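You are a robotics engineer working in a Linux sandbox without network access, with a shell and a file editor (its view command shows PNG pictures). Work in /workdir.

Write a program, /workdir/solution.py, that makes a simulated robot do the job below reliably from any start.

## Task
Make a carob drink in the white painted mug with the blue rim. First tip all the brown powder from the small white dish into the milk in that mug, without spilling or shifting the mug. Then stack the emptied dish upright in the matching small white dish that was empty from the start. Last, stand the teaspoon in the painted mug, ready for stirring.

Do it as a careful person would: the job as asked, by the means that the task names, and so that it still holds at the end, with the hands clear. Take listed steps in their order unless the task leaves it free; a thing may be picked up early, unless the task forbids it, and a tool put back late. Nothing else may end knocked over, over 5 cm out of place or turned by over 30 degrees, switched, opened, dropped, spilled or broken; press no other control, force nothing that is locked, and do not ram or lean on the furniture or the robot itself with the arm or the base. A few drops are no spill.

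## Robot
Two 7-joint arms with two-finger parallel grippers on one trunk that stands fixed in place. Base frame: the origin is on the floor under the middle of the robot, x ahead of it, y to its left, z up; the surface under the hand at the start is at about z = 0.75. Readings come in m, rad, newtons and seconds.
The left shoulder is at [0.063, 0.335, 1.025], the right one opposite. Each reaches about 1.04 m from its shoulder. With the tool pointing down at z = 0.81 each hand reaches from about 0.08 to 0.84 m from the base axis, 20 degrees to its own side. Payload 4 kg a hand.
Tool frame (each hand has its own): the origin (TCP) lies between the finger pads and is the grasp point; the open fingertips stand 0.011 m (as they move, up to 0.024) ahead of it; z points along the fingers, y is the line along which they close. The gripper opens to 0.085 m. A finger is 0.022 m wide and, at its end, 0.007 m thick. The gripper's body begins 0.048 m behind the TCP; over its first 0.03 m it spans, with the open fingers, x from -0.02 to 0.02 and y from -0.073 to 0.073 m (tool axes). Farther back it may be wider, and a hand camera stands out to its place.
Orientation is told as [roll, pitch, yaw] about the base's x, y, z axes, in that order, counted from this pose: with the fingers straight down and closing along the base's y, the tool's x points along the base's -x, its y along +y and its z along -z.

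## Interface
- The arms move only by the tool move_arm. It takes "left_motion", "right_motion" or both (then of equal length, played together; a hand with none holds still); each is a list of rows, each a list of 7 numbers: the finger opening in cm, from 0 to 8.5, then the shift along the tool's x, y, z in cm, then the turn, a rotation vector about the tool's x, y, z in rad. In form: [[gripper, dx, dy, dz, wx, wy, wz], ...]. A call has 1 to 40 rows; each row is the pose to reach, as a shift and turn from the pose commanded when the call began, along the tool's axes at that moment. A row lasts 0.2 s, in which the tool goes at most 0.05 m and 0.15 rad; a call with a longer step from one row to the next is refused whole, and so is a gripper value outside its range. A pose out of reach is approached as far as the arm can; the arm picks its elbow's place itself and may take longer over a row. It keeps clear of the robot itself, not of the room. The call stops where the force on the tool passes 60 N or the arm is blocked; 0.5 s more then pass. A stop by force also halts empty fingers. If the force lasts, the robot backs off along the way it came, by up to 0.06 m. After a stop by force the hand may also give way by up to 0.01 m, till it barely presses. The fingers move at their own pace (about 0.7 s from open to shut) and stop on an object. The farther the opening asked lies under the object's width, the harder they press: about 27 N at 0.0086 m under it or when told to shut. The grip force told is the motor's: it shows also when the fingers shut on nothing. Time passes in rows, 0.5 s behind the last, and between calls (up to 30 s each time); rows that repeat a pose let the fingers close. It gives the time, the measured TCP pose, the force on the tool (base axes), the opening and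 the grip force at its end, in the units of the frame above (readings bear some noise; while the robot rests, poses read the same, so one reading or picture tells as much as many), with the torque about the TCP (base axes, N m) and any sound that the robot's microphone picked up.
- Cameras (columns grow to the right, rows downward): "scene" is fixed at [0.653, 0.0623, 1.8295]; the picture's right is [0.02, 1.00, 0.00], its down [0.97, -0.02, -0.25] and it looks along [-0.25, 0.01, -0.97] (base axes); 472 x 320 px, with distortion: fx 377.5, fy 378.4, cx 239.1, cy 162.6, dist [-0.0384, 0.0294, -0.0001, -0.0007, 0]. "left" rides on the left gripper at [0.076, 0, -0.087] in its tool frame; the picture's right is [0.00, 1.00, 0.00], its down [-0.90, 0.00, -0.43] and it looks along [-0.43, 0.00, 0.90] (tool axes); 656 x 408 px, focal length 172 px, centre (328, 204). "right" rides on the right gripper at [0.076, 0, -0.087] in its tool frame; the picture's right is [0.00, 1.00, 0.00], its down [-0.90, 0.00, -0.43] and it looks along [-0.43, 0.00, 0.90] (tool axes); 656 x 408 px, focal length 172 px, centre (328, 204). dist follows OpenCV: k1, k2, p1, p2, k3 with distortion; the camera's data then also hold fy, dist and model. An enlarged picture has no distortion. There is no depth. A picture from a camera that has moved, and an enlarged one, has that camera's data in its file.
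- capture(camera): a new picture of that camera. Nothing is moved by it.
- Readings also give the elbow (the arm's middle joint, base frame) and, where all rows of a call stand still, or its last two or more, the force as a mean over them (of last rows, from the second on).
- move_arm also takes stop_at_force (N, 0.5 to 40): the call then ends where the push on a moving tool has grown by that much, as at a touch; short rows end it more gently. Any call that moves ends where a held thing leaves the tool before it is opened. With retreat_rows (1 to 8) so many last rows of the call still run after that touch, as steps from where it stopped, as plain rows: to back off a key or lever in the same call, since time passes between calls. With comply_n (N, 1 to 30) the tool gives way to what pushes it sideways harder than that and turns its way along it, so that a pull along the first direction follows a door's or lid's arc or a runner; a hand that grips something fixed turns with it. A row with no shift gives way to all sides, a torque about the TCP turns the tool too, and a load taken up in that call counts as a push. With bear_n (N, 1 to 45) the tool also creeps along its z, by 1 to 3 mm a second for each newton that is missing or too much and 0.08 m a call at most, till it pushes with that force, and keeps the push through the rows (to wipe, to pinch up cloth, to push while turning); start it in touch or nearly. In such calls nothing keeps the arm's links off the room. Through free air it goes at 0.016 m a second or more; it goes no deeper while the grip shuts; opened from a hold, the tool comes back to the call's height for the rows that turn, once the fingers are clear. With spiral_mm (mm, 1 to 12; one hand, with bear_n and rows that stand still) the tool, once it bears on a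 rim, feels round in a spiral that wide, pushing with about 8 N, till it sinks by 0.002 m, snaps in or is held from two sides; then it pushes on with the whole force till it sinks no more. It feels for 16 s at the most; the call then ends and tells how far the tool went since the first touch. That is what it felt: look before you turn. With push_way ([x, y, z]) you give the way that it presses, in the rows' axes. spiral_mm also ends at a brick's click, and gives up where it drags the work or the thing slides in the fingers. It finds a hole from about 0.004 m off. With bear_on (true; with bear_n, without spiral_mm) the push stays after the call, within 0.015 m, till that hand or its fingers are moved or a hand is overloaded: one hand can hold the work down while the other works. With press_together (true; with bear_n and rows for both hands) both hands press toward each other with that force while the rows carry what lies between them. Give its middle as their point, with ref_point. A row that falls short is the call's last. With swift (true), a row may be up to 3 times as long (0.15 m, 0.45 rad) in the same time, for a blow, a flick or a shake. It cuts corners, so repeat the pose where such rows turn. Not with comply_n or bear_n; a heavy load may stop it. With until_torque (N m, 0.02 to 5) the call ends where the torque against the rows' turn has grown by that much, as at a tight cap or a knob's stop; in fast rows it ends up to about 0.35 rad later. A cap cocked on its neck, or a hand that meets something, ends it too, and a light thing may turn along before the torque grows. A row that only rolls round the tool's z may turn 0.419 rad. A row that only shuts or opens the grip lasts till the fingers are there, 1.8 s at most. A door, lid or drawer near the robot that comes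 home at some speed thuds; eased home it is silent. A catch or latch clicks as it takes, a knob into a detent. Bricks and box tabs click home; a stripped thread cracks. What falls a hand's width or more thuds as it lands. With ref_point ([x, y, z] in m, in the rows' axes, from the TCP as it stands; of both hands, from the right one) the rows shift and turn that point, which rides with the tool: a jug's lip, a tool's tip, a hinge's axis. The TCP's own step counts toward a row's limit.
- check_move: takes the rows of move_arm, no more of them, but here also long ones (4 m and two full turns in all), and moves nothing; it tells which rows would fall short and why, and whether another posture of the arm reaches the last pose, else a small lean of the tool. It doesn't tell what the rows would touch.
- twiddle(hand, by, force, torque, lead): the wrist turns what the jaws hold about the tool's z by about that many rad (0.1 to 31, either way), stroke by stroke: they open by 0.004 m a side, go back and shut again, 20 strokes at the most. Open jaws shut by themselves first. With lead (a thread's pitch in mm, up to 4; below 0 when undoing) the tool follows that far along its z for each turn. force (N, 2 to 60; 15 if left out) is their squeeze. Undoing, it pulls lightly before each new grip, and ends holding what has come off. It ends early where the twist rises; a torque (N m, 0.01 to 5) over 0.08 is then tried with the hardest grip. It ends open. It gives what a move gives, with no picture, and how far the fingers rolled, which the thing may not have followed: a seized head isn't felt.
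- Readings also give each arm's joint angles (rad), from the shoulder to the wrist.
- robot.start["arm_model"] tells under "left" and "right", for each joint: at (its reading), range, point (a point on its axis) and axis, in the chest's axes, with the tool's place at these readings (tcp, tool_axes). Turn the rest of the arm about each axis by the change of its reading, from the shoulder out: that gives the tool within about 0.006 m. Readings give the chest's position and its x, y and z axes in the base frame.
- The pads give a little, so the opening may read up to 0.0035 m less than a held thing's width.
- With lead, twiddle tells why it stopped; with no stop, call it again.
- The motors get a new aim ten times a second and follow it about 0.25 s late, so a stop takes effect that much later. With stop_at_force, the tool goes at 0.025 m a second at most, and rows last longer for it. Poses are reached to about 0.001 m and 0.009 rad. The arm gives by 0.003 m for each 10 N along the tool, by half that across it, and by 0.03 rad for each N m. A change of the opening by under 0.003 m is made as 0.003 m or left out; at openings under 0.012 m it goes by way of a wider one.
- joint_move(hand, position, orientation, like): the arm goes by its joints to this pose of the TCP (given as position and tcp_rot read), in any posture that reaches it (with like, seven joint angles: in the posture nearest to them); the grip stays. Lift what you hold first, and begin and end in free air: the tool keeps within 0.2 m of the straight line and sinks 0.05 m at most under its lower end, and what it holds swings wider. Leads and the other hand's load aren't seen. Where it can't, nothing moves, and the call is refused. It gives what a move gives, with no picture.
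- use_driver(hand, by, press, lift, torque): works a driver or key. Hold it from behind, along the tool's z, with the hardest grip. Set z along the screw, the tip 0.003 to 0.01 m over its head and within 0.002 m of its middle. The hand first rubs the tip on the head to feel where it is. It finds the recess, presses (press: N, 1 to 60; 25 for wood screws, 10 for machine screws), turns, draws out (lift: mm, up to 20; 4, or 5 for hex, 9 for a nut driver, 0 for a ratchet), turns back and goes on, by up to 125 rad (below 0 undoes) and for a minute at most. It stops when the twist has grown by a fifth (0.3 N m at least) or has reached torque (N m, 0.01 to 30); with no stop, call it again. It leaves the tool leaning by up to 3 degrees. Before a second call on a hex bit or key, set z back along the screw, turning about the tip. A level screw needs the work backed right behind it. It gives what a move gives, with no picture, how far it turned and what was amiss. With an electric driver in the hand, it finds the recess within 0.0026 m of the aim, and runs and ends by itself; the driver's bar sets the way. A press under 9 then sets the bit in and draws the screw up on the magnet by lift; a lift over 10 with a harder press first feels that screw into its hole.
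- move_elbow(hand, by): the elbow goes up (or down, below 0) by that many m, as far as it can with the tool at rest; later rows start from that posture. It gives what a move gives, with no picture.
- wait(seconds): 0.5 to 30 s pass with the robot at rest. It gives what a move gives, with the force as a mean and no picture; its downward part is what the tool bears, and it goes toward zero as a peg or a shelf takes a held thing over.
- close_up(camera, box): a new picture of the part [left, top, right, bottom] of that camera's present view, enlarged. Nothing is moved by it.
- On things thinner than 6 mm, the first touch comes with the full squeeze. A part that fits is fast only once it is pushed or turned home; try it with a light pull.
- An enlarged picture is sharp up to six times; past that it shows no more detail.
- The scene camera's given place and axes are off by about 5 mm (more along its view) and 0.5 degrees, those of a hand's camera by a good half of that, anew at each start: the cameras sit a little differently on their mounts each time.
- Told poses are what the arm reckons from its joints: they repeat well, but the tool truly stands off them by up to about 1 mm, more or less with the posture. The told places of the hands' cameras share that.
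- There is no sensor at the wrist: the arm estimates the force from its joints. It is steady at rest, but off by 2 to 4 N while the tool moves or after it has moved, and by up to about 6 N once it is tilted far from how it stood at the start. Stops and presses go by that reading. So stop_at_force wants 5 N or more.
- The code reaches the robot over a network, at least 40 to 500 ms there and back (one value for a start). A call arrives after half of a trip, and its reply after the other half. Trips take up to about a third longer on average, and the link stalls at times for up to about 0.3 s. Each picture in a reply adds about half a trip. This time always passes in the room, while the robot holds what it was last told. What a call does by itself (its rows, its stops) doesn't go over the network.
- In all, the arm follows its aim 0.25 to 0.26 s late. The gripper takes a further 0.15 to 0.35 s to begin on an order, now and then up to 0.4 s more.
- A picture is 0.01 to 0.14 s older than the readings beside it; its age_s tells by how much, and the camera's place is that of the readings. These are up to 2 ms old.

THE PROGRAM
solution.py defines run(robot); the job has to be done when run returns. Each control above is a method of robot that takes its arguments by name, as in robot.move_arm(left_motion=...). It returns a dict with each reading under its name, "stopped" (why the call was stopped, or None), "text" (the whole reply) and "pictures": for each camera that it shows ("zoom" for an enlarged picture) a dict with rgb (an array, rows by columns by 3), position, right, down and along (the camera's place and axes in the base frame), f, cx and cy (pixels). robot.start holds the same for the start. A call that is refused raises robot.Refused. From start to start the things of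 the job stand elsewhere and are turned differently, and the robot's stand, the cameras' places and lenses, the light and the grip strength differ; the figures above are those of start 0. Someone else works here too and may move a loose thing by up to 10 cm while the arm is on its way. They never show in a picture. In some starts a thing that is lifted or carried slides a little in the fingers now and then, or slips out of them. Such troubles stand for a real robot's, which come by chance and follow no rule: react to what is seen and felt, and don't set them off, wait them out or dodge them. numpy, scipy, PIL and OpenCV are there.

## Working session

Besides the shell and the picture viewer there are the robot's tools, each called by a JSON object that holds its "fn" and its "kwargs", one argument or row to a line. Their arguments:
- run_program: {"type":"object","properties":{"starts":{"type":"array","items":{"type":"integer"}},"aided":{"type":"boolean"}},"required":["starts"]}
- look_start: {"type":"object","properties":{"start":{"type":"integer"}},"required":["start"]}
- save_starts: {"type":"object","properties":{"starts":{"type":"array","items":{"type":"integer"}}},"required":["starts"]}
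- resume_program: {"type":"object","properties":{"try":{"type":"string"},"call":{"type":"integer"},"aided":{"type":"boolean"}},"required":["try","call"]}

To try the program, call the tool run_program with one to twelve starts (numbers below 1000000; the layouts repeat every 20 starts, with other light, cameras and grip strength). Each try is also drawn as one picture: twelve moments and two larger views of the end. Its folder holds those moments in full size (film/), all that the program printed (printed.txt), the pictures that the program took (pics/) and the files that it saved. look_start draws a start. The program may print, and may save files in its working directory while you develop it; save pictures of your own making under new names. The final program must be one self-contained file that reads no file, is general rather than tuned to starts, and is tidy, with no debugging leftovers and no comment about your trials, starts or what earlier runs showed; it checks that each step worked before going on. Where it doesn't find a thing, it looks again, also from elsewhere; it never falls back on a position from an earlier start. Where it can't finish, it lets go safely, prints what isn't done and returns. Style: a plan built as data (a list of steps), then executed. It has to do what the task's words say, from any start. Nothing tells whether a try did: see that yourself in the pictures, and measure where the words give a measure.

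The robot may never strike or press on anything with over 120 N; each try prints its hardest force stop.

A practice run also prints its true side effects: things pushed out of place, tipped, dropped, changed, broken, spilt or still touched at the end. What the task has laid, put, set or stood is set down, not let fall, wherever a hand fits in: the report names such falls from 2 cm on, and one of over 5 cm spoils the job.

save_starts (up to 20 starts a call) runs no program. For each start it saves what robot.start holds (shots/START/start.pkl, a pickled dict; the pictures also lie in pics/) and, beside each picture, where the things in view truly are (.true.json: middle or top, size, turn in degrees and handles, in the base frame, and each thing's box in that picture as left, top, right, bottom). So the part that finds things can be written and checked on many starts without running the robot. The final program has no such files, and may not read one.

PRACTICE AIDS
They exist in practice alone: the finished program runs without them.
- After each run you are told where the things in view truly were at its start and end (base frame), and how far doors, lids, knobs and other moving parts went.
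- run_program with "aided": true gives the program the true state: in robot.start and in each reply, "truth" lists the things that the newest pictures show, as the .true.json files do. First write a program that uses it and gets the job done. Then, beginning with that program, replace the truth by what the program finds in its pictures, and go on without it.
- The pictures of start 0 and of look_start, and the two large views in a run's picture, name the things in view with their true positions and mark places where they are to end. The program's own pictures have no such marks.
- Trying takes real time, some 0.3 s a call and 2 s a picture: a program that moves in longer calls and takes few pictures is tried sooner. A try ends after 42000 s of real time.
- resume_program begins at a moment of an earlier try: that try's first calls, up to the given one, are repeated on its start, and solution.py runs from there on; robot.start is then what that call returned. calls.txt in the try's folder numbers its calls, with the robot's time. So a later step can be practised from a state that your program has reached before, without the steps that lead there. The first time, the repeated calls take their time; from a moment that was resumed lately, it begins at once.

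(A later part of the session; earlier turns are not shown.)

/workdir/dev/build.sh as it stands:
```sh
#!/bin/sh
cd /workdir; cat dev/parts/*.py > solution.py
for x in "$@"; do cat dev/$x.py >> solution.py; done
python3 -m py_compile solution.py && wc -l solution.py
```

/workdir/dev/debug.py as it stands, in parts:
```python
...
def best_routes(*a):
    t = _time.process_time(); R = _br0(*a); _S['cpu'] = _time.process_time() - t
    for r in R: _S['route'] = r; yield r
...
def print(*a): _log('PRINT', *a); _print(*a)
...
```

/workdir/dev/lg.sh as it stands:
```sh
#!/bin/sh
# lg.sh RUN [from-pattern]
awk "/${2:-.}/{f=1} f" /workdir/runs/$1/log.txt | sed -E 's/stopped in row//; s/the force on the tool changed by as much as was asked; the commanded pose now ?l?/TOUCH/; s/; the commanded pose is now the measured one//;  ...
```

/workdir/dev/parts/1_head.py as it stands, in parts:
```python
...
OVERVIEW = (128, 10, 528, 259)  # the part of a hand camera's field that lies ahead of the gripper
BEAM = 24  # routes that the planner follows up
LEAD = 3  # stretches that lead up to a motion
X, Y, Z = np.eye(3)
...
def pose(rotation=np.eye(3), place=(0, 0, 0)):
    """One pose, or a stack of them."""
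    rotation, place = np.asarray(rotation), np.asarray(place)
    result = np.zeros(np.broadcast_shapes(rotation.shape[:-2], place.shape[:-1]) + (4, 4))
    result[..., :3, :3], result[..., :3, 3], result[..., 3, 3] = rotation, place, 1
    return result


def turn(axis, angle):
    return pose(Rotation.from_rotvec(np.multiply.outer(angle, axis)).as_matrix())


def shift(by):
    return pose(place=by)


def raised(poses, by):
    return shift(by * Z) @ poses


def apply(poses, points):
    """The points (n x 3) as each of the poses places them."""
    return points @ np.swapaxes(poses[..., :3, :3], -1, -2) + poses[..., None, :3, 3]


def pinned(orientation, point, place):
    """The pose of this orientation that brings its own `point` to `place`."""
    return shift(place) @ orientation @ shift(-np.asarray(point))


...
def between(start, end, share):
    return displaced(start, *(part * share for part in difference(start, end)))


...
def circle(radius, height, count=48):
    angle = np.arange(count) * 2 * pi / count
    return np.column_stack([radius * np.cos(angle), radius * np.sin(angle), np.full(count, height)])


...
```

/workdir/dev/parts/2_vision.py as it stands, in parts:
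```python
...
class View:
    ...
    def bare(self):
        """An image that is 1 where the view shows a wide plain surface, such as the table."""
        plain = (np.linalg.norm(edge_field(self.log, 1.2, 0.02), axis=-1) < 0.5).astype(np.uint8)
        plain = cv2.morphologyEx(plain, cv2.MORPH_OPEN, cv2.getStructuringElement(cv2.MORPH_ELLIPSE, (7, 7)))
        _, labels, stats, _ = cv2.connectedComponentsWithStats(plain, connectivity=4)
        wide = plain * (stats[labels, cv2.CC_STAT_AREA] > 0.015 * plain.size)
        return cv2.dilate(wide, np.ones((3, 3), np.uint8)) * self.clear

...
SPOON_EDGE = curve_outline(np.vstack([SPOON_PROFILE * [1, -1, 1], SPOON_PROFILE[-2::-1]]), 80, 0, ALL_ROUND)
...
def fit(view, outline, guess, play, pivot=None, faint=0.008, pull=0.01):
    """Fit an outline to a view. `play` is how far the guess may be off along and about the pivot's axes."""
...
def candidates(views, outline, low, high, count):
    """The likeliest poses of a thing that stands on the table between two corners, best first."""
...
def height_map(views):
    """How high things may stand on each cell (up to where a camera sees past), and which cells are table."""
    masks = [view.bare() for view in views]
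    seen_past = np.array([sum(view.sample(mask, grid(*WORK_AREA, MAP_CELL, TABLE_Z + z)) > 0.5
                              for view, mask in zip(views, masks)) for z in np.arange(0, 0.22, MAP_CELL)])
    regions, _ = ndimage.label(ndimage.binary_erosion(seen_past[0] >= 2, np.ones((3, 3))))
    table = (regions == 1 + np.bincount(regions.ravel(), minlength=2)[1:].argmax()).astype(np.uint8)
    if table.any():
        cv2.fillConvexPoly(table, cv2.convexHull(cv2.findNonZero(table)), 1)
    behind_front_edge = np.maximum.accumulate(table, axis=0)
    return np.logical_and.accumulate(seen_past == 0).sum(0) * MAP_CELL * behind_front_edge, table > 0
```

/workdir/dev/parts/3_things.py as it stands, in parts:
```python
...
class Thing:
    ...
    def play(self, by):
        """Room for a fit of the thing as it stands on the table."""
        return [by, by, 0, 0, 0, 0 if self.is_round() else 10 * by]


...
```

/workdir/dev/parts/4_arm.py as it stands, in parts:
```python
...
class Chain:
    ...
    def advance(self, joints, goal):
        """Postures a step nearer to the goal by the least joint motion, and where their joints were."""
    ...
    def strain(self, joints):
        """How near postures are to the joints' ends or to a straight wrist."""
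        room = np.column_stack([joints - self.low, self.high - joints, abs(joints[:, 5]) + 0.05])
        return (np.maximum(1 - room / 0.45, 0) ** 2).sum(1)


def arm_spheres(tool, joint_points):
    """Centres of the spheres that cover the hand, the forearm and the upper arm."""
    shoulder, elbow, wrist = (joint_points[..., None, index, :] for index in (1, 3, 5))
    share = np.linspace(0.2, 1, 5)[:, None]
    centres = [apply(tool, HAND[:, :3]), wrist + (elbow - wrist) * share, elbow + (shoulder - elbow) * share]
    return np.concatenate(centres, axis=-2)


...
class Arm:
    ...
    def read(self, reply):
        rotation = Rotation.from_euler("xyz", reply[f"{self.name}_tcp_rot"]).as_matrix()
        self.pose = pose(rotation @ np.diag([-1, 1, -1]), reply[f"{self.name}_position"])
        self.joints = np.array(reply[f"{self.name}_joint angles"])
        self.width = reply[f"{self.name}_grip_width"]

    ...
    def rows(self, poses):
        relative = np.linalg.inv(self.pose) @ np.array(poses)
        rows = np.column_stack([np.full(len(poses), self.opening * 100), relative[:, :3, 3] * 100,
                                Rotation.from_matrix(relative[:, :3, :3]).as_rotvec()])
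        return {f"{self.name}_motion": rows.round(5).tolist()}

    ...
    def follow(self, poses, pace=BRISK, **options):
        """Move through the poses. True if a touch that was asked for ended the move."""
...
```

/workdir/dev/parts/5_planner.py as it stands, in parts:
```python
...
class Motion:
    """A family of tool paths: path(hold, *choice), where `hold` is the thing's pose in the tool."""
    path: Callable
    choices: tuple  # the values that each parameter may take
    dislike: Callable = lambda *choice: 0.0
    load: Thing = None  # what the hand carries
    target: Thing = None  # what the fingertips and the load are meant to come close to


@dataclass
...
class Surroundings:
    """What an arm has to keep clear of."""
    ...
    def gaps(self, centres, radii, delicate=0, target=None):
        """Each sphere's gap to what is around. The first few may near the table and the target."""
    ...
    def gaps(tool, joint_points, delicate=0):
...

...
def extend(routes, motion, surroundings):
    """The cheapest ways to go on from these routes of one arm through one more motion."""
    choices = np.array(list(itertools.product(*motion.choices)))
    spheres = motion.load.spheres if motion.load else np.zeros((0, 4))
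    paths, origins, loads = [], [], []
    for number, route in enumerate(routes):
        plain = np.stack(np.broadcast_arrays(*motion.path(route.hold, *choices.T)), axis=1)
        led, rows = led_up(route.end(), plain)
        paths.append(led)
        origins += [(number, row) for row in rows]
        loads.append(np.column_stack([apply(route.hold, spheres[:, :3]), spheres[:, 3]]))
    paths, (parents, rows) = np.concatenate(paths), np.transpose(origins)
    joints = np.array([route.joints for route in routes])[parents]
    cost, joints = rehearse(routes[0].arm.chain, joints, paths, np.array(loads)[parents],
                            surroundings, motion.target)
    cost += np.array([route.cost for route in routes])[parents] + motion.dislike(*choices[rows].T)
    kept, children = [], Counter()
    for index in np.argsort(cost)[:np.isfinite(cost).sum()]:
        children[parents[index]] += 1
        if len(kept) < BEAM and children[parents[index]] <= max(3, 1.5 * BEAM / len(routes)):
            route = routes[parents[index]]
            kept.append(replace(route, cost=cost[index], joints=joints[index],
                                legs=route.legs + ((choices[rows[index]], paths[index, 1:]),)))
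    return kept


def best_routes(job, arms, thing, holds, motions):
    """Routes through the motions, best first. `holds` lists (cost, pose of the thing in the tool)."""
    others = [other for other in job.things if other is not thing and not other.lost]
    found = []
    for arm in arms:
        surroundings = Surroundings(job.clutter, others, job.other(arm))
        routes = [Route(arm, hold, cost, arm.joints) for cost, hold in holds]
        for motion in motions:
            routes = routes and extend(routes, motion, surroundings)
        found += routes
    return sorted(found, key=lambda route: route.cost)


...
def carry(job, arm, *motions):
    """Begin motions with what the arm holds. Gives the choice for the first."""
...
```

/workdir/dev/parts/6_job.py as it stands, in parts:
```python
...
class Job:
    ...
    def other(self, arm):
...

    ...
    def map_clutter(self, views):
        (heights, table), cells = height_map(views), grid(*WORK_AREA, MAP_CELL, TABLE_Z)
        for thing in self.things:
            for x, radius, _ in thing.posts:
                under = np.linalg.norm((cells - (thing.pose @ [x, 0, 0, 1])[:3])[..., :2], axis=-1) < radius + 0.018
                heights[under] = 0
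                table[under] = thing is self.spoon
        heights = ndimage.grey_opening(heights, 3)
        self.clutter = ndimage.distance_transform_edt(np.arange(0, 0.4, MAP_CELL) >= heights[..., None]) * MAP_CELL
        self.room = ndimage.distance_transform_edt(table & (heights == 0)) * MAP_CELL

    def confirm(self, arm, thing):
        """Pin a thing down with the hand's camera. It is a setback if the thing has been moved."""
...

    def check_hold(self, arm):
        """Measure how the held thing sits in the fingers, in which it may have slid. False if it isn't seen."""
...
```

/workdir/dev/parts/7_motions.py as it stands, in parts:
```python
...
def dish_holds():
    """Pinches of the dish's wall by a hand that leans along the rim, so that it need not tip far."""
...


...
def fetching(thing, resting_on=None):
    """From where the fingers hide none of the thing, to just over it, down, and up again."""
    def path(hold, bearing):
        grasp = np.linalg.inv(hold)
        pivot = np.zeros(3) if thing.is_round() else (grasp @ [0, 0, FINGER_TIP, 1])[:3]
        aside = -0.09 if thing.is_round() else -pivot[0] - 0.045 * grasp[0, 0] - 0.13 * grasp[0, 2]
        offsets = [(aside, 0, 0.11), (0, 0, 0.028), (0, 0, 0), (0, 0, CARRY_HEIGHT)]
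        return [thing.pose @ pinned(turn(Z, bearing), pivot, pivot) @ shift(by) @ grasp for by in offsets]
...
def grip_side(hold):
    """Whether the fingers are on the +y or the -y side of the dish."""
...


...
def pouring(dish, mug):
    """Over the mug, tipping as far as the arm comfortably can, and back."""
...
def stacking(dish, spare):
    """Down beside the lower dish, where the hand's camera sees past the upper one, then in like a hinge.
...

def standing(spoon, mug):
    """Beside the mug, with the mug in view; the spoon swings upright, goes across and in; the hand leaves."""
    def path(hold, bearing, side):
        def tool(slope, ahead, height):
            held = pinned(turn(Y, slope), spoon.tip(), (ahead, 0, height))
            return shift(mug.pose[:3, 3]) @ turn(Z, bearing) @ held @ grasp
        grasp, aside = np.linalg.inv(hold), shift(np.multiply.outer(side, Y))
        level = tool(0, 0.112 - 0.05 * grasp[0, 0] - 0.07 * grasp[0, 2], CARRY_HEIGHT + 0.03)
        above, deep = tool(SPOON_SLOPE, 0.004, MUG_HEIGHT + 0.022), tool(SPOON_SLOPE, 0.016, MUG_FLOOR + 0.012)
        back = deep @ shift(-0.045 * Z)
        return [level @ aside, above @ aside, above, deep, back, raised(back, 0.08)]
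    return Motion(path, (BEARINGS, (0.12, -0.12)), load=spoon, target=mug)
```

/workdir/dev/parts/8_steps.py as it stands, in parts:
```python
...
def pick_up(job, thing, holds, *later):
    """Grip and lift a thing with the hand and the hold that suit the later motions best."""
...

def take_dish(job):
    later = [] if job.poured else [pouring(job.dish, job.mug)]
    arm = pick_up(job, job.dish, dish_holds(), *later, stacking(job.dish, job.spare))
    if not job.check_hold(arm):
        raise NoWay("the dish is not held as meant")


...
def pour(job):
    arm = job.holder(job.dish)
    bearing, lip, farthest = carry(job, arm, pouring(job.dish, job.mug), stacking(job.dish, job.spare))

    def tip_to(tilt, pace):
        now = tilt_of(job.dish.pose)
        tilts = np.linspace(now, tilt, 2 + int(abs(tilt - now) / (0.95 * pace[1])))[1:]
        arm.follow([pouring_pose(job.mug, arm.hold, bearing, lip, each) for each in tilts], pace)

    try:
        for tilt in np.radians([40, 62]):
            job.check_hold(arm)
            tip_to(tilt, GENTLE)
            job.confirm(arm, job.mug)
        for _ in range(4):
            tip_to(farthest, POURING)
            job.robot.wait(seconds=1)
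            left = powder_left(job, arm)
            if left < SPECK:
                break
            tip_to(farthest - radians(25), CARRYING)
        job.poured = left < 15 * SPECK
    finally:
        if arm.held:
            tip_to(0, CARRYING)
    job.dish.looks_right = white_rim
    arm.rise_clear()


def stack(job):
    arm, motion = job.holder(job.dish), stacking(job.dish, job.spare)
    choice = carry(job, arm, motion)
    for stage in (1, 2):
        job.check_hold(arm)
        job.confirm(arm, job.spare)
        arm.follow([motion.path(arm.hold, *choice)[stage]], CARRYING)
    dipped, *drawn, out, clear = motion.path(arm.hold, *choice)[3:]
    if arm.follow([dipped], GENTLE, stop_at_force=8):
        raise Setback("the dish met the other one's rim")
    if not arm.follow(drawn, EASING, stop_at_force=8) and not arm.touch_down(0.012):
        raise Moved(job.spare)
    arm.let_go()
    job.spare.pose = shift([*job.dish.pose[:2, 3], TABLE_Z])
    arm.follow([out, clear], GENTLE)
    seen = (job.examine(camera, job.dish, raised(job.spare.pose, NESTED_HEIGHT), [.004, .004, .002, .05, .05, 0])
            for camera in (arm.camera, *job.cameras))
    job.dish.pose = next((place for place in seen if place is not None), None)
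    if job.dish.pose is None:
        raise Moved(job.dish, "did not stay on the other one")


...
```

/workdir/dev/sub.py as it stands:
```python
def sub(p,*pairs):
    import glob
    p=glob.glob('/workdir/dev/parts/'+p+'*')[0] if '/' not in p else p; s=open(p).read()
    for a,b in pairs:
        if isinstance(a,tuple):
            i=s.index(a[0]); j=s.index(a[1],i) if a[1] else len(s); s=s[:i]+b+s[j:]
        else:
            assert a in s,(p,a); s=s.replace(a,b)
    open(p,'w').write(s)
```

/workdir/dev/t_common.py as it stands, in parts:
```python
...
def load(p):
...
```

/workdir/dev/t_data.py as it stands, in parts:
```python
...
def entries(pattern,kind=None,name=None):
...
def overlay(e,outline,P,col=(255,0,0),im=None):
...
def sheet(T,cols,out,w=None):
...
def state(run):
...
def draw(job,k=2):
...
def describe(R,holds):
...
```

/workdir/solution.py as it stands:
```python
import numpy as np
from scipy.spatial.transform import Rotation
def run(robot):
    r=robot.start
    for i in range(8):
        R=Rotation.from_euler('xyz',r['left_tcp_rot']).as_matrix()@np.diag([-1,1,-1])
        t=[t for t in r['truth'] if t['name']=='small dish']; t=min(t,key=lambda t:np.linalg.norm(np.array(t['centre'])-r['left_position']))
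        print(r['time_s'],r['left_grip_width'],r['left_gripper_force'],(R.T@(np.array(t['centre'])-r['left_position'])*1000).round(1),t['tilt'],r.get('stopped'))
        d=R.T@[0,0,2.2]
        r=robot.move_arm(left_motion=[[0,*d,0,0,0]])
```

```bash
cd /workdir && dev/build.sh && cat dev/t_common.py && cat > dev/t_s58.py <<'E'
exec(open('/workdir/dev/t_data.py').read())
job=state('019_start58'); im=draw(job,5)
for t in job.things:
    for x,r,_ in t.posts:
        c=((t.pose@[x,0,0,1])[:2]-WORK_AREA[0])/MAP_CELL*5+2; cv2.circle(im,(int(c[1]),int(c[0])),int(r/MAP_CELL*5),(0,0,0),1)
v=job.views[2].rgb; v=cv2.resize(v,(int(v.shape[1]*im.shape[0]/v.shape[0]),im.shape[0]))
Image.fromarray(np.hstack([im,v])).save('/workdir/pics/s58.png')
E
python3 dev/t_s58.py
```

```text
1321 solution.py
import glob,pickle,sys,time
for f in sorted(glob.glob('/workdir/dev/parts/*.py')): exec(compile(open(f).read(),f,'exec'))
from PIL import Image
np.set_printoptions(precision=4,suppress=True,linewidth=200)
def surveys(sel=None):
    fs=sorted(glob.glob('/workdir/runs/01[12]_start*/survey.pkl'),key=lambda f:int(f.split('start')[1].split('/')[0]))
    for f in fs:
        s=int(f.split('start')[1].split('/')[0])
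        if sel is None or s in sel: yield s,pickle.load(open(f,'rb'))
def truths(T):
    d=[t for t in T if t['name']=='small dish']; o={}
    P=lambda t: shift([*t['centre'][:2],0.75])@turn(Z,radians(t['yaw']))
    o['powder'],o['spare']=P(d[0]),P(d[1])
    o['mug']=P([t for t in T if t['name']=='painted mug'][0])@shift([-0.0185,0,0]); o['spoon']=P([t for t in T if t['name']=='teaspoon'][0])
    return o
def tool_of(v):
    R=v.axes.T@CAMERA_AXES; R=Rotation.from_matrix(R).as_matrix()
    return pose(R,v.eye-R@CAMERA_PLACE)
def mount_of(pic):
    v=View(pic); T=tool_of(v); C=T@shift(CAMERA_PLACE)
    f=fit(v,PAD_EDGES,C,[.0025,.0025,.003,.003,.003,.003],faint=0.03,pull=0.002)
    return np.linalg.inv(T)@f.pose@shift(-CAMERA_PLACE),f.score   # where the tool seems to be, in the told tool frame
def corrected(pic,M):
    v=View(pic); T=tool_of(v); return v.moved(T@np.linalg.inv(M)@np.linalg.inv(T))
import json
def load(p):
    p=p.replace('.png',''); j=json.load(open(p+'.json')); j['rgb']=np.array(Image.open(p+'.png').convert('RGB')); return j
def unroll(v,rgb,P,z=0.0245,r0=.030,r1=.050):
    r,a=np.meshgrid(np.arange(r1,r0,-.0001),np.arange(0,2*pi,2*pi/720),indexing='ij')
    return v.sample(rgb,apply(P,np.stack([r*np.cos(a),r*np.sin(a),0*r+z],-1).reshape(-1,3)).reshape(*r.shape,3)).copy()
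```

View /workdir/pics/s58.png

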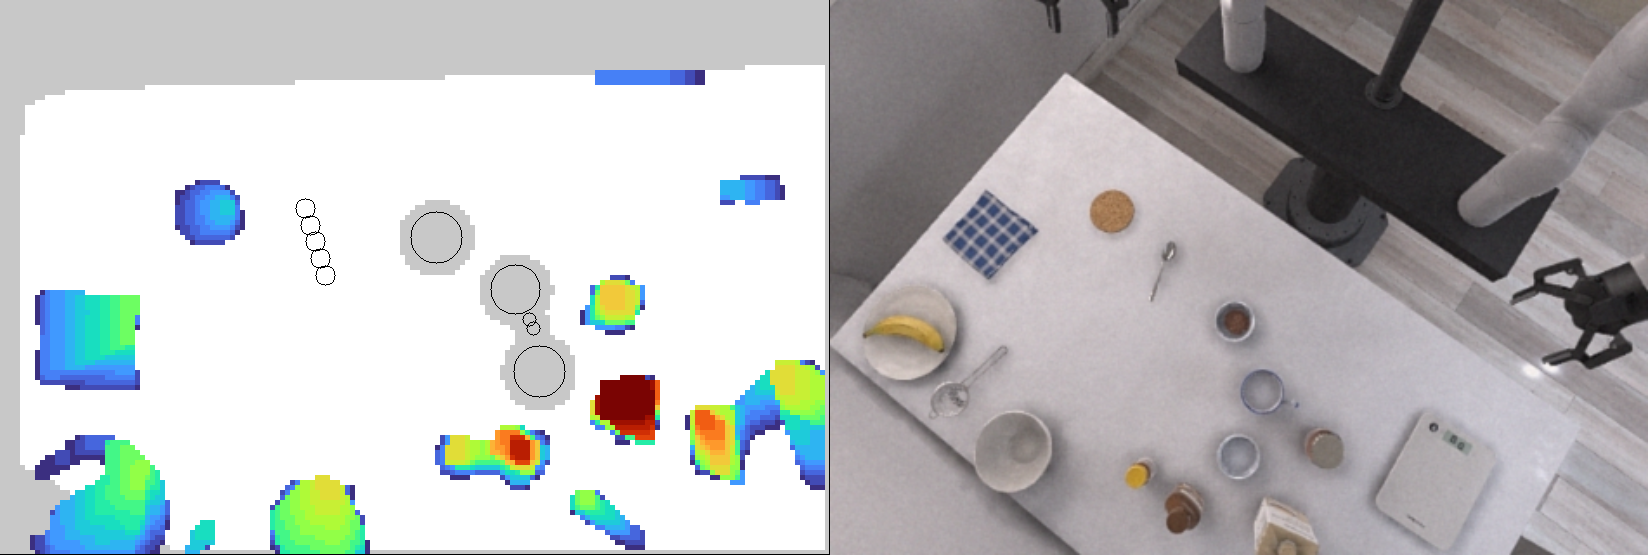

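```bash
cd /workdir && cat > dev/t_s58b.py <<'E'
exec(open('/workdir/dev/t_data.py').read())
job=state('019_start58'); H=dish_holds(); m=stacking(job.dish,job.spare)
for sel in ([0],[0,1],[7,2,3,4,5,6,7],[7,6,7],[7,8],list(range(9))):
    def path(h,b):
        P=m.path(h,b); Q=[P[i] for i in sel]
        return ([raised(Q[0],.1)] if sel[0] else [])+Q
    R=best_routes(job,job.arms,job.dish,H,[fetching(job.dish),replace(m,path=path)])
    print(sel,len(R),sorted({(r.arm.name[0],[i for i,h in enumerate(H) if h[1] is r.hold][0],int(round(np.degrees(r.legs[1][0][0])))) for r in R}))
R=best_routes(job,job.arms,job.dish,H,[fetching(job.dish),pouring(job.dish,job.mug)])
for r in R[::3]: print(describe([r],H))
E
python3 dev/t_s58b.py
```

```text
[0] 48 [('l', 1, 0), ('l', 1, 15), ('l', 1, 315), ('l', 2, 0), ('l', 2, 15), ('l', 2, 30), ('l', 3, 15), ('l', 3, 30), ('l', 3, 315), ('r', 2, 45), ('r', 2, 60), ('r', 2, 75), ('r', 3, 30), ('r', 3, 45), ('r', 3, 60)]
[0, 1] 10 [('r', 0, 75), ('r', 2, 75), ('r', 4, 75)]
[7, 2, 3, 4, 5, 6, 7] 45 [('l', 0, 0), ('l', 0, 15), ('l', 0, 345), ('l', 1, 0), ('l', 1, 15), ('l', 1, 30), ('r', 3, 15), ('r', 3, 30), ('r', 3, 45), ('r', 5, 60)]
[7, 6, 7] 48 [('l', 0, 0), ('l', 0, 15), ('l', 0, 345), ('l', 1, 0), ('l', 1, 15), ('l', 1, 30), ('r', 3, 15), ('r', 3, 30), ('r', 3, 45), ('r', 5, 45), ('r', 5, 60)]
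[7, 8] 18 [('l', 0, 60), ('l', 0, 75), ('l', 1, 300), ('l', 1, 315)]
[0, 1, 2, 3, 4, 5, 6, 7, 8] 0 []
left hold4 cost 11.4 [330] [225  55 148]
left hold2 cost 13.7 [330] [240  55 136]
left hold2 cost 14.6 [330] [255  55 136]
left hold2 cost 15.2 [15] [240  35 136]
left hold5 cost 15.7 [270] [120  80 136]
left hold2 cost 16.2 [345] [240  35 136]
left hold5 cost 16.5 [270] [ 60  35 136]
left hold5 cost 19.0 [300] [ 60  35 136]
right hold5 cost 21.1 [75] [135  80 136]
right hold5 cost 21.3 [105] [135  80 136]
right hold3 cost 22.7 [60] [150  80 122]
right hold4 cost 24.3 [105] [330  80 122]
right hold5 cost 26.6 [90] [135  80 122]
right hold4 cost 30.7 [105] [315  80 122]
```

```bash
cd /workdir && python3 - <<'E'
exec(open('dev/sub.py').read())
sub('7_',(("    def path(hold, bearing):\n        side = grip_side(hold)","def standing"),'''    def path(hold, bearing, aside):
        side = grip_side(hold)
        hinge = np.array([0, -side * DISH_MOUTH_RADIUS, DISH_HEIGHT - NESTED_HEIGHT])
        away = np.multiply.outer(-0.062 * np.cos(aside), X) + np.multiply.outer(-0.05 * side * np.sin(aside), Y)
        peeks = [shift(1.8 * away + CARRY_HEIGHT * Z), shift(away + 0.11 * Z), shift(away + 0.042 * Z)]
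        dips = [pinned(turn(X, side * radians(tilt)), hinge, hinge + (0, -side * beyond, NESTED_HEIGHT + up))
                for tilt, beyond, up in ((20, -0.012, 0.018), (20, -0.012, -0.002), (20, 0.003, -0.002),
                                         (10, 0.005, 0), (0, 0.006, 0.002), (0, 0.006, 0.11))]
        return [shift(spare.pose[:3, 3]) @ turn(Z, bearing) @ each @ np.linalg.inv(hold) for each in peeks + dips]
    return Motion(path, (BEARINGS, np.radians([0, 35, 80])), lambda _, aside: 2 * abs(aside - radians(35)),
                  dish, spare)


'''))
sub('8_',('''    for stage in (1, 2):
        job.check_hold(arm)
        job.confirm(arm, job.spare)
        arm.follow([motion.path(arm.hold, *choice)[stage]], CARRYING)
    dipped, *drawn, out, clear = motion.path(arm.hold, *choice)[3:]
''','''    for stage in (slice(1, 3), slice(3, 4)):
        job.check_hold(arm)
        job.confirm(arm, job.spare)
        arm.follow(motion.path(arm.hold, *choice)[stage], CARRYING)
    dipped, *drawn, out = motion.path(arm.hold, *choice)[4:]
'''),("    arm.follow([out, clear], GENTLE)\n    seen","    arm.follow([out], GENTLE)\n    seen"))
E
cat > dev/t_s58c.py <<'E'
exec(open('/workdir/dev/t_data.py').read())
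for n in sys.argv[1:]:
    job=state(n); H=dish_holds(); t=time.time()
    R=best_routes(job,job.arms,job.dish,H,[fetching(job.dish),pouring(job.dish,job.mug),stacking(job.dish,job.spare)])
    print(n,len(R),describe(R,H),time.time()-t)
E
python3 dev/t_s58c.py 019_start58 019_start57 019_start55
```

```text
019_start58 6 left hold2 cost 48.8 [0] [240  55 136] [15 80] 10.214064836502075
019_start57 48 right hold5 cost 5.6 [75] [135  55 148] [75 35] 8.533091306686401
019_start55 24 left hold2 cost 13.1 [315] [225  55 136] [30 80] 7.1046462059021
```

```bash
cd /workdir && cat >> dev/t_data.py <<'E'
def explain(job,r,thing,motions):
    S=Surroundings(job.clutter,[o for o in job.things if o is not thing],job.other(r.arm)); q=r.arm.joints[None]; cur=r.arm.pose
    for (c,P),m in zip(r.legs,motions):
        sp=m.load.spheres if m.load else np.zeros((0,4)); rad=np.r_[sp[:,3],ARM_RADII]; out=[]
        for k,p in enumerate(P):
            worst=(9,); st=0
            for s in np.linspace(0,1,15)[1:]:
                T=between(cur,p,s)[None]; q,jp=r.arm.chain.advance(q,T); q,jp=r.arm.chain.advance(q,T); st=max(st,r.arm.chain.strain(q)[0])
                C=np.hstack([apply(T@r.hold,sp[:,:3]),arm_spheres(T,jp)]); g=S.gaps(C,rad,len(sp)+2 if k>=LEAD else 0,m.target)[0]; i=(g/(0.012+.5*rad)).argmin()
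                if g[i]<worst[0]: worst=(g[i],i-len(sp),C[0,i].round(2))
            cur=p; out.append(f'{k}:st{st:.1f}'+(f' g{worst[0]*1000:.0f} s{worst[1]}@{worst[2]}' if worst[0]<.02 else ''))
        print('   ',' | '.join(out))
E
cat > dev/t_s58c.py <<'E'
exec(open('/workdir/dev/t_data.py').read())
for n in sys.argv[1:]:
    job=state(n); H=dish_holds(); t=time.time(); M=[fetching(job.dish),pouring(job.dish,job.mug),stacking(job.dish,job.spare)]
    R=best_routes(job,job.arms,job.dish,H,M)
    print(n,len(R),describe(R,H),time.time()-t); explain(job,R[0],job.dish,M)
    for h in H:
        R=best_routes(job,job.arms,job.dish,[h],M); print(describe(R,H))
E
python3 dev/t_s58c.py 019_start58
```

```text
019_start58 6 left hold2 cost 48.8 [0] [240  55 136] [15 80] 10.335567235946655
    0:st0.2 | 1:st0.1 | 2:st0.7 | 3:st0.2 | 4:st0.0 | 5:st0.0
    0:st0.2 | 1:st0.8 | 2:st0.0 | 3:st0.0 | 4:st0.1 | 5:st0.2 | 6:st0.1 | 7:st0.2 | 8:st0.2 | 9:st0.1 | 10:st0.0
    0:st0.0 | 1:st0.5 | 2:st0.5 | 3:st0.2 | 4:st0.8 g0 s10@[0.76 0.18 0.86] | 5:st0.7 g2 s10@[0.76 0.19 0.86] | 6:st0.0 g6 s4@[0.78 0.19 0.85] | 7:st0.0 g6 s10@[0.76 0.2  0.86] | 8:st0.4 g3 s10@[0.76 0.22 0.86] | 9:st0.8 g1 s8@[0.74 0.2  0.87] | 10:st0.8 g4 s4@[0.77 0.19 0.85]
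left hold0 cost 27.4 [15] [240  35 136] [15 80]
left hold1 cost 28.5 [240] [255  15 122] [15 80]
left hold2 cost 48.8 [0] [240  55 136] [15 80]
NONE
NONE
NONE
```

```bash
cd /workdir && python3 - <<'E'
exec(open('dev/sub.py').read())
sub('5_',(("    kept, children = [], Counter()","    return kept"),'''    kept, counts = [], Counter()
    for index in np.argsort(cost)[:np.isfinite(cost).sum()]:
        route = routes[parents[index]]
        counts[id(route.hold)] += 1
        if counts[id(route.hold)] <= max(BEAM, 4 * BEAM / len(routes)):
            kept.append(replace(route, cost=cost[index], joints=joints[index],
                                legs=route.legs + ((choices[rows[index]], paths[index, 1:]),)))
'''))
sub('1_',("BEAM = 24  # routes that the planner follows up","BEAM = 6  # routes that the planner follows up for each hold"))
E
python3 - <<'E'
s=open('/workdir/dev/t_s58c.py').read().split('    for h in H')[0]; open('/workdir/dev/t_s58c.py','w').write(s)
E
python3 dev/t_s58c.py 019_start58 019_start55 019_start52 019_start50
```

```text
019_start58 14 left hold0 cost 27.4 [15] [240  35 136] [15 80] 16.56157422065735
    0:st0.0 | 1:st0.0 | 2:st0.2 | 3:st0.6 | 4:st0.8 | 5:st0.7
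    0:st0.2 | 1:st0.0 | 2:st0.8 | 3:st0.3 | 4:st0.0 | 5:st0.0 | 6:st0.1 g2 s15@[ 0.49 -0.12  0.82] | 7:st0.0 g14 s2@[0.66 0.11 0.88] | 8:st0.0 | 9:st0.0 | 10:st0.8
    0:st0.3 | 1:st0.0 | 2:st0.0 | 3:st0.0 | 4:st0.0 g13 s10@[0.77 0.19 0.87] | 5:st0.0 g11 s-5@[0.78 0.19 0.81] | 6:st0.0 g11 s-5@[0.78 0.2  0.81] | 7:st0.0 g11 s-5@[0.78 0.2  0.79] | 8:st0.0 g14 s-5@[0.79 0.19 0.79] | 9:st0.1 g14 s-5@[0.79 0.19 0.79] | 10:st0.0 g14 s-5@[0.79 0.19 0.79]
019_start55 36 left hold2 cost 13.1 [315] [225  55 136] [30 80] 9.548167705535889
    0:st0.1 | 1:st0.0 | 2:st0.0 | 3:st0.0 | 4:st0.0 | 5:st0.0
    0:st0.0 | 1:st0.0 | 2:st0.0 | 3:st0.0 | 4:st0.1 | 5:st0.1 g15 s15@[ 0.31 -0.01  1.16] | 6:st0.1 | 7:st0.1 | 8:st0.1 g15 s15@[ 0.31 -0.01  1.16] | 9:st0.1 | 10:st0.0
    0:st0.0 | 1:st0.1 | 2:st0.1 | 3:st0.0 | 4:st0.0 | 5:st0.0 | 6:st0.0 | 7:st0.0 | 8:st0.0 | 9:st0.0 | 10:st0.0
019_start52 42 right hold5 cost 5.1 [75] [120  35 148] [75 35] 15.764468908309937
    0:st0.2 | 1:st0.0 | 2:st0.0 | 3:st0.0 | 4:st0.0 | 5:st0.0
    0:st0.0 | 1:st0.0 | 2:st0.0 | 3:st0.0 | 4:st0.0 | 5:st0.0 | 6:st0.0 g18 s3@[ 0.5  -0.11  0.88] | 7:st0.0 g19 s3@[ 0.5  -0.11  0.88] | 8:st0.0 | 9:st0.0 | 10:st0.0
    0:st0.0 | 1:st0.0 | 2:st0.0 | 3:st0.0 | 4:st0.0 | 5:st0.0 | 6:st0.0 | 7:st0.0 | 8:st0.0 | 9:st0.0 | 10:st0.0
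019_start50 60 right hold5 cost 6.2 [75] [105  55 148] [60 35] 15.11622667312622
    0:st0.1 | 1:st0.0 | 2:st0.0 | 3:st0.0 | 4:st0.0 | 5:st0.0
    0:st0.0 | 1:st0.0 | 2:st0.0 | 3:st0.0 | 4:st0.0 | 5:st0.0 | 6:st0.2 g18 s3@[ 0.74 -0.05  0.88] | 7:st0.1 g18 s3@[ 0.74 -0.05  0.88] | 8:st0.0 | 9:st0.0 | 10:st0.0
    0:st0.0 | 1:st0.0 | 2:st0.0 | 3:st0.0 | 4:st0.0 | 5:st0.0 | 6:st0.0 | 7:st0.0 | 8:st0.0 | 9:st0.0 | 10:st0.0
```

```bash
cd /workdir && python3 - <<'E'
exec(open('dev/sub.py').read())
sub('5_',("are meant to come close to\n","are meant to come close to\n    optional: bool = False  # it can also be made after taking a new grip\n"),
("            routes = routes and extend(routes, motion, surroundings)\n",'''            without = [replace(route, cost=route.cost + NEW_GRIP_COST) for route in routes if motion.optional]
            routes = routes and extend(routes, motion, surroundings) + without
'''))
sub('1_',("LEAD = 3","NEW_GRIP_COST = 30\nLEAD = 3"))
sub('8_',('''    later = [] if job.poured else [pouring(job.dish, job.mug)]
    arm = pick_up(job, job.dish, dish_holds(), *later, stacking(job.dish, job.spare))
''','''    arm = pick_up(job, job.dish, dish_holds(), *motions_of_dish(job))
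'''),("carry(job, arm, pouring(job.dish, job.mug), stacking(job.dish, job.spare))","carry(job, arm, *motions_of_dish(job))"),
("def take_dish(job):",'''def motions_of_dish(job):
    last = stacking(job.dish, job.spare)
    return [last] if job.poured else [pouring(job.dish, job.mug), replace(last, optional=True)]


def take_dish(job):'''))
E
cat > dev/t_hm.py <<'E'
exec(open('/workdir/dev/t_data.py').read())
T=[]
for n in sys.argv[1:]:
    job=state(n)
    for v in job.views:
        im=v.rgb.copy(); b=v.bare()>.5; im[b,1]=np.minimum(im[b,1].astype(int)+60,255); T.append(im)
    T.append(draw(job,4))
sheet(T,3,'/workdir/pics/hm.png',560)
E
python3 dev/t_hm.py 019_start50 019_start57
```

```text
(no output)
```

View /workdir/pics/hm.png

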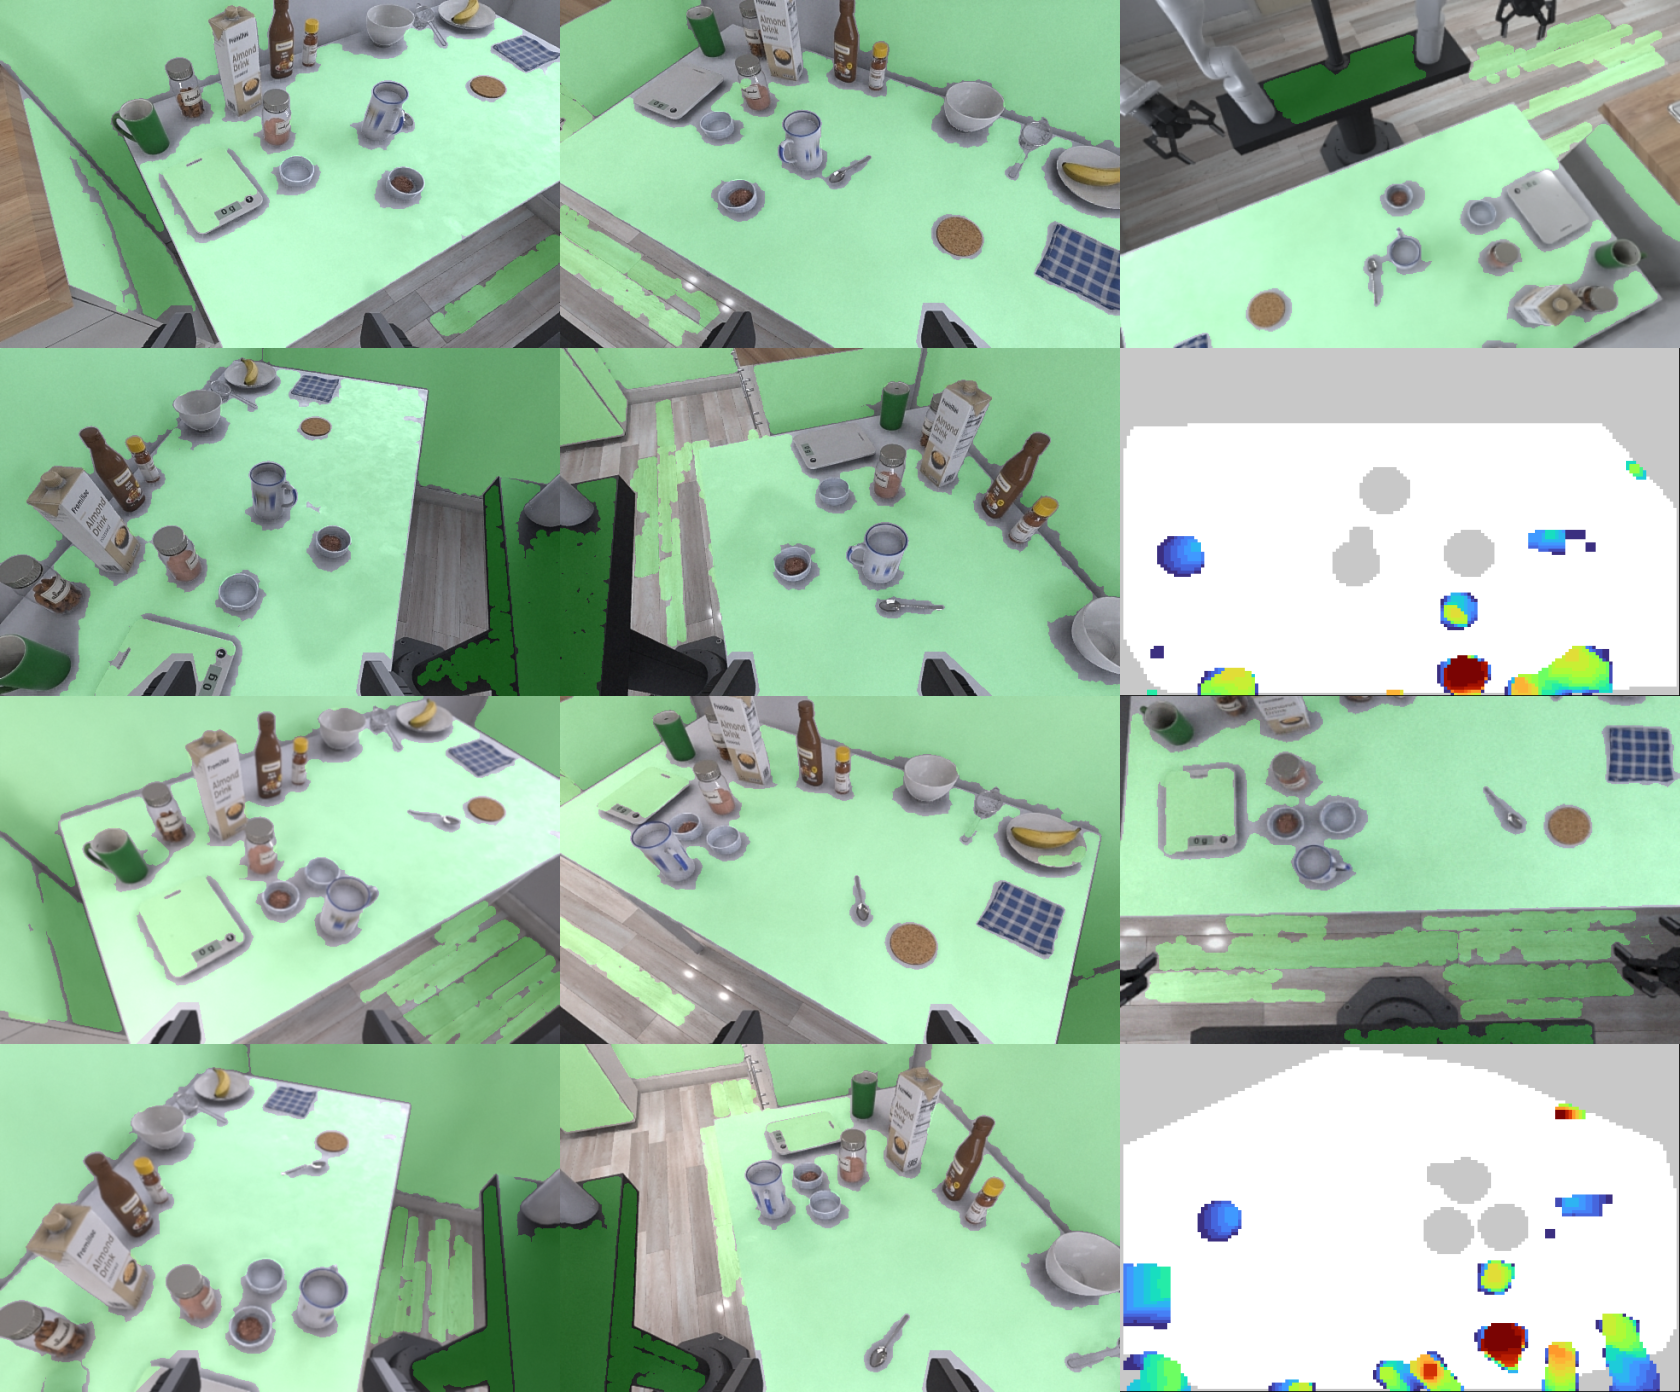

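```bash
cd /workdir && python3 - <<'E'
exec(open('dev/sub.py').read())
sub('2_',("> 0.015 * plain.size","> 0.05 * plain.size"),(("    regions, _ = ndimage.label(",None),'''    regions, _ = ndimage.label(ndimage.binary_erosion(seen_past[0] > len(views) / 2, np.ones((3, 3))))
    table = regions == 1 + np.bincount(regions.ravel(), minlength=2)[1:].argmax()
    hull = table.astype(np.uint8)
    if hull.any():
        cv2.fillConvexPoly(hull, cv2.convexHull(cv2.findNonZero(hull)), 1)
    # A short gap in a column is a part made of glass.
    free = ndimage.minimum_filter1d(seen_past, 4, axis=0, origin=-2, mode="nearest") > 0
    heights = np.logical_and.accumulate(~free).sum(0) * MAP_CELL
    return heights * np.maximum.accumulate(hull, axis=0), table


'''))
sub('6_',("                heights[under] = 0\n                table[under] = thing is self.spoon\n","                heights[under] = 0\n"))
E
cat > dev/t_hm.py <<'E'
exec(open('/workdir/dev/t_data.py').read())
sheet([draw(state(n),4) for n in sys.argv[1:]],3,'/workdir/pics/hm.png',520)
E
python3 dev/t_hm.py 019_start50 019_start57 019_start52 019_start55 019_start58 019_start59
```

```text
(no output)
```

View /workdir/pics/hm.png

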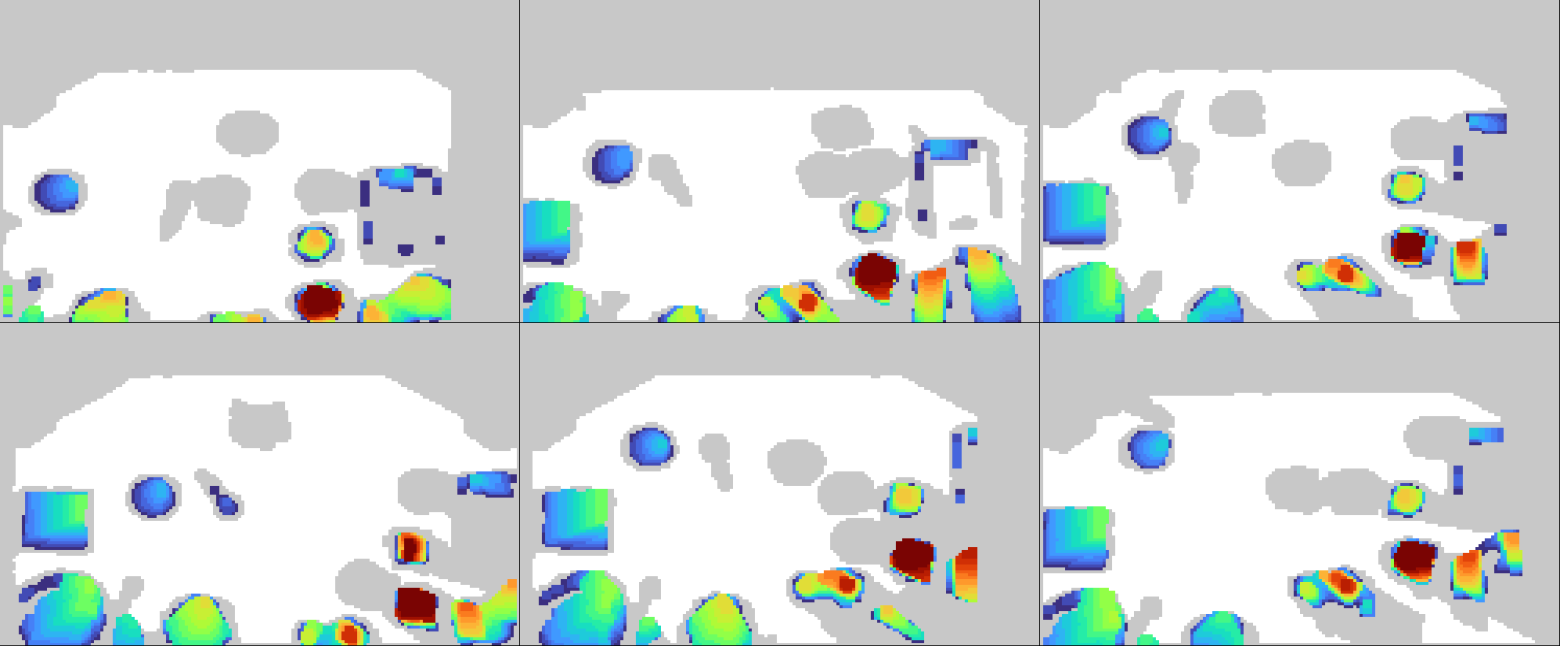

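```bash
cd /workdir && python3 - <<'E'
exec(open('dev/sub.py').read())
sub('2_',(("    hull = table.astype","    # A short gap"),''),
("    return heights * np.maximum.accumulate(hull, axis=0), table","    heights[:table.any(1).argmax() + 6] = 0  # the floor in front of the table\n    return heights, table"))
E
dev/lg.sh 019_start55 | head -12; python3 dev/t_s58c.py 019_start55 019_start58 019_start59 | grep -v '^  '; python3 - <<'E'
exec(open('/workdir/dev/t_data.py').read())
for n in (50,52,55,57,58,59):
    job=state(f'019_start{n}'); t=job.room>0; f=t.argmax(0)[50:120:10]; print(n,f, job.spoon.pose[:2,3])
E
```

```text
 4.9 #2 ROUTE None left hold0 cost 0.9 [0] 0s q [-0.62 0.56 -0.12 1.28 -0.79 1.54 1.9 ]
 9.9 #4 ROUTE None right hold0 cost 0.2 [0] 0s q [-0.65 0.57 -0.17 1.28 -0.77 1.53 1.88]
 16.7 #11 ROUTE None left hold0 cost 0.3 [0] 0s q [-0.92 -0.12 0.1 2.13 -0.88 1.26 1.89]
 19.9 #13 ROUTE None right hold0 cost 0.3 [0] 0s q [-0.98 -0.12 0.06 2.13 -0.89 1.26 1.91]
 19.9 #17 see mug by right: ok 0.97/1.00 d=0.9 err [-0.3 -0.6 0. ] tilt 0.0/0
 19.9 #18 see empty dish by left: NO 0.88/1.00 d=1.0 err [ 0.6 -1. 0. ] tilt 0.0/0
 19.9 #19 see empty dish by scene: NO 0.94/1.00 d=5.4 err [-8.8 8. 0. ] tilt 0.0/0
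 19.9 #20 see empty dish by left: ok 0.80/1.00 d=2.3 err [-0.1 -1.5 0. ] tilt 0.0/0
 19.9 #21 see powder dish by left: ok 0.88/1.00 d=0.9 err [ 0.6 -1.1 0. ] tilt 0.0/0
 19.9 #22 see teaspoon by right: ok 0.72/1.00 d=3.3 up(other 0.55) err [ 96.6 631.7 0. ] tilt 0.0/0
 19.9 MAP calibrated [True, True]
 61.0 #24 ROUTE powder dish left hold2 cost 9.7 [300] [210 35 136] [30] 9s q [-0.66 1.09 -0.01 0.84 -0.74 1.53 1.8 ]
019_start55 36 left hold2 cost 13.3 [300] [225  55 136] [30 80] 10.05649733543396
019_start58 14 left hold0 cost 27.4 [15] [240  35 136] [15 80] 15.990967512130737
019_start59 60 right hold4 cost 9.3 [120] [300  35 148] [ 0 35] 14.321932077407837
50 [25 25 24 24 24 24 24] [ 0.7917 -0.2164]
52 [24 24 24 24 24 24 24] [ 0.6924 -0.3021]
55 [18 18 18 18 18 18 18] [0.7816 0.5207]
57 [31 31 31 30 31 31 31] [ 0.7159 -0.2775]
58 [18 18 18 18 18 18 18] [ 0.604  -0.1582]
59 [25 25 24 24 24 24 24] [ 0.4531 -0.3913]
```

```bash
cd /workdir && sed -i 's/argmax() + 6\] = 0/argmax() + 3] = 0/' dev/parts/2_vision.py && cat > dev/t_cand2.py <<'E'
exec(open('/workdir/dev/t_data.py').read())
T=[]
for e in entries('019_start55','see','spoon'): T.append(overlay(e,SPOON_EDGE,e['pose']))
job=state('019_start55'); V=job.views[:3]
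for g in candidates(V,SPOON_EDGE,*WORK_AREA,8):
    F=[fit(v,SPOON_EDGE,g,job.spoon.play(.005)) for v in V]
    print(g[:2,3],round(math.degrees(math.atan2(g[1,0],g[0,0]))),[f'{f.score:.2f}/{f.seen:.1f}' for f in F])
sheet(T[:1]+[v.rgb for v in V],2,'/workdir/pics/c55.png')
E
python3 dev/t_cand2.py
```

```text
[ 0.686 -0.11 ] 36 ['0.62/1.0', '0.84/1.0', '0.63/1.0']
[0.788 0.518] 4 ['0.69/1.0', '0.78/1.0', '0.74/1.0']
[0.728 0.516] -180 ['0.63/1.0', '0.75/1.0', '0.76/1.0']
[ 0.69  -0.502] 88 ['0.54/1.0', '0.66/1.0', '0.67/1.0']
[0.644 0.6  ] -92 ['0.74/1.0', '0.65/1.0', '0.43/1.0']
[ 0.348 -0.082] 88 ['0.57/1.0', '0.49/1.0', '0.67/1.0']
[0.35  0.034] 88 ['0.55/1.0', '0.52/1.0', '0.66/1.0']
[ 0.35  -0.026] 88 ['0.51/1.0', '0.46/1.0', '0.67/1.0']
```

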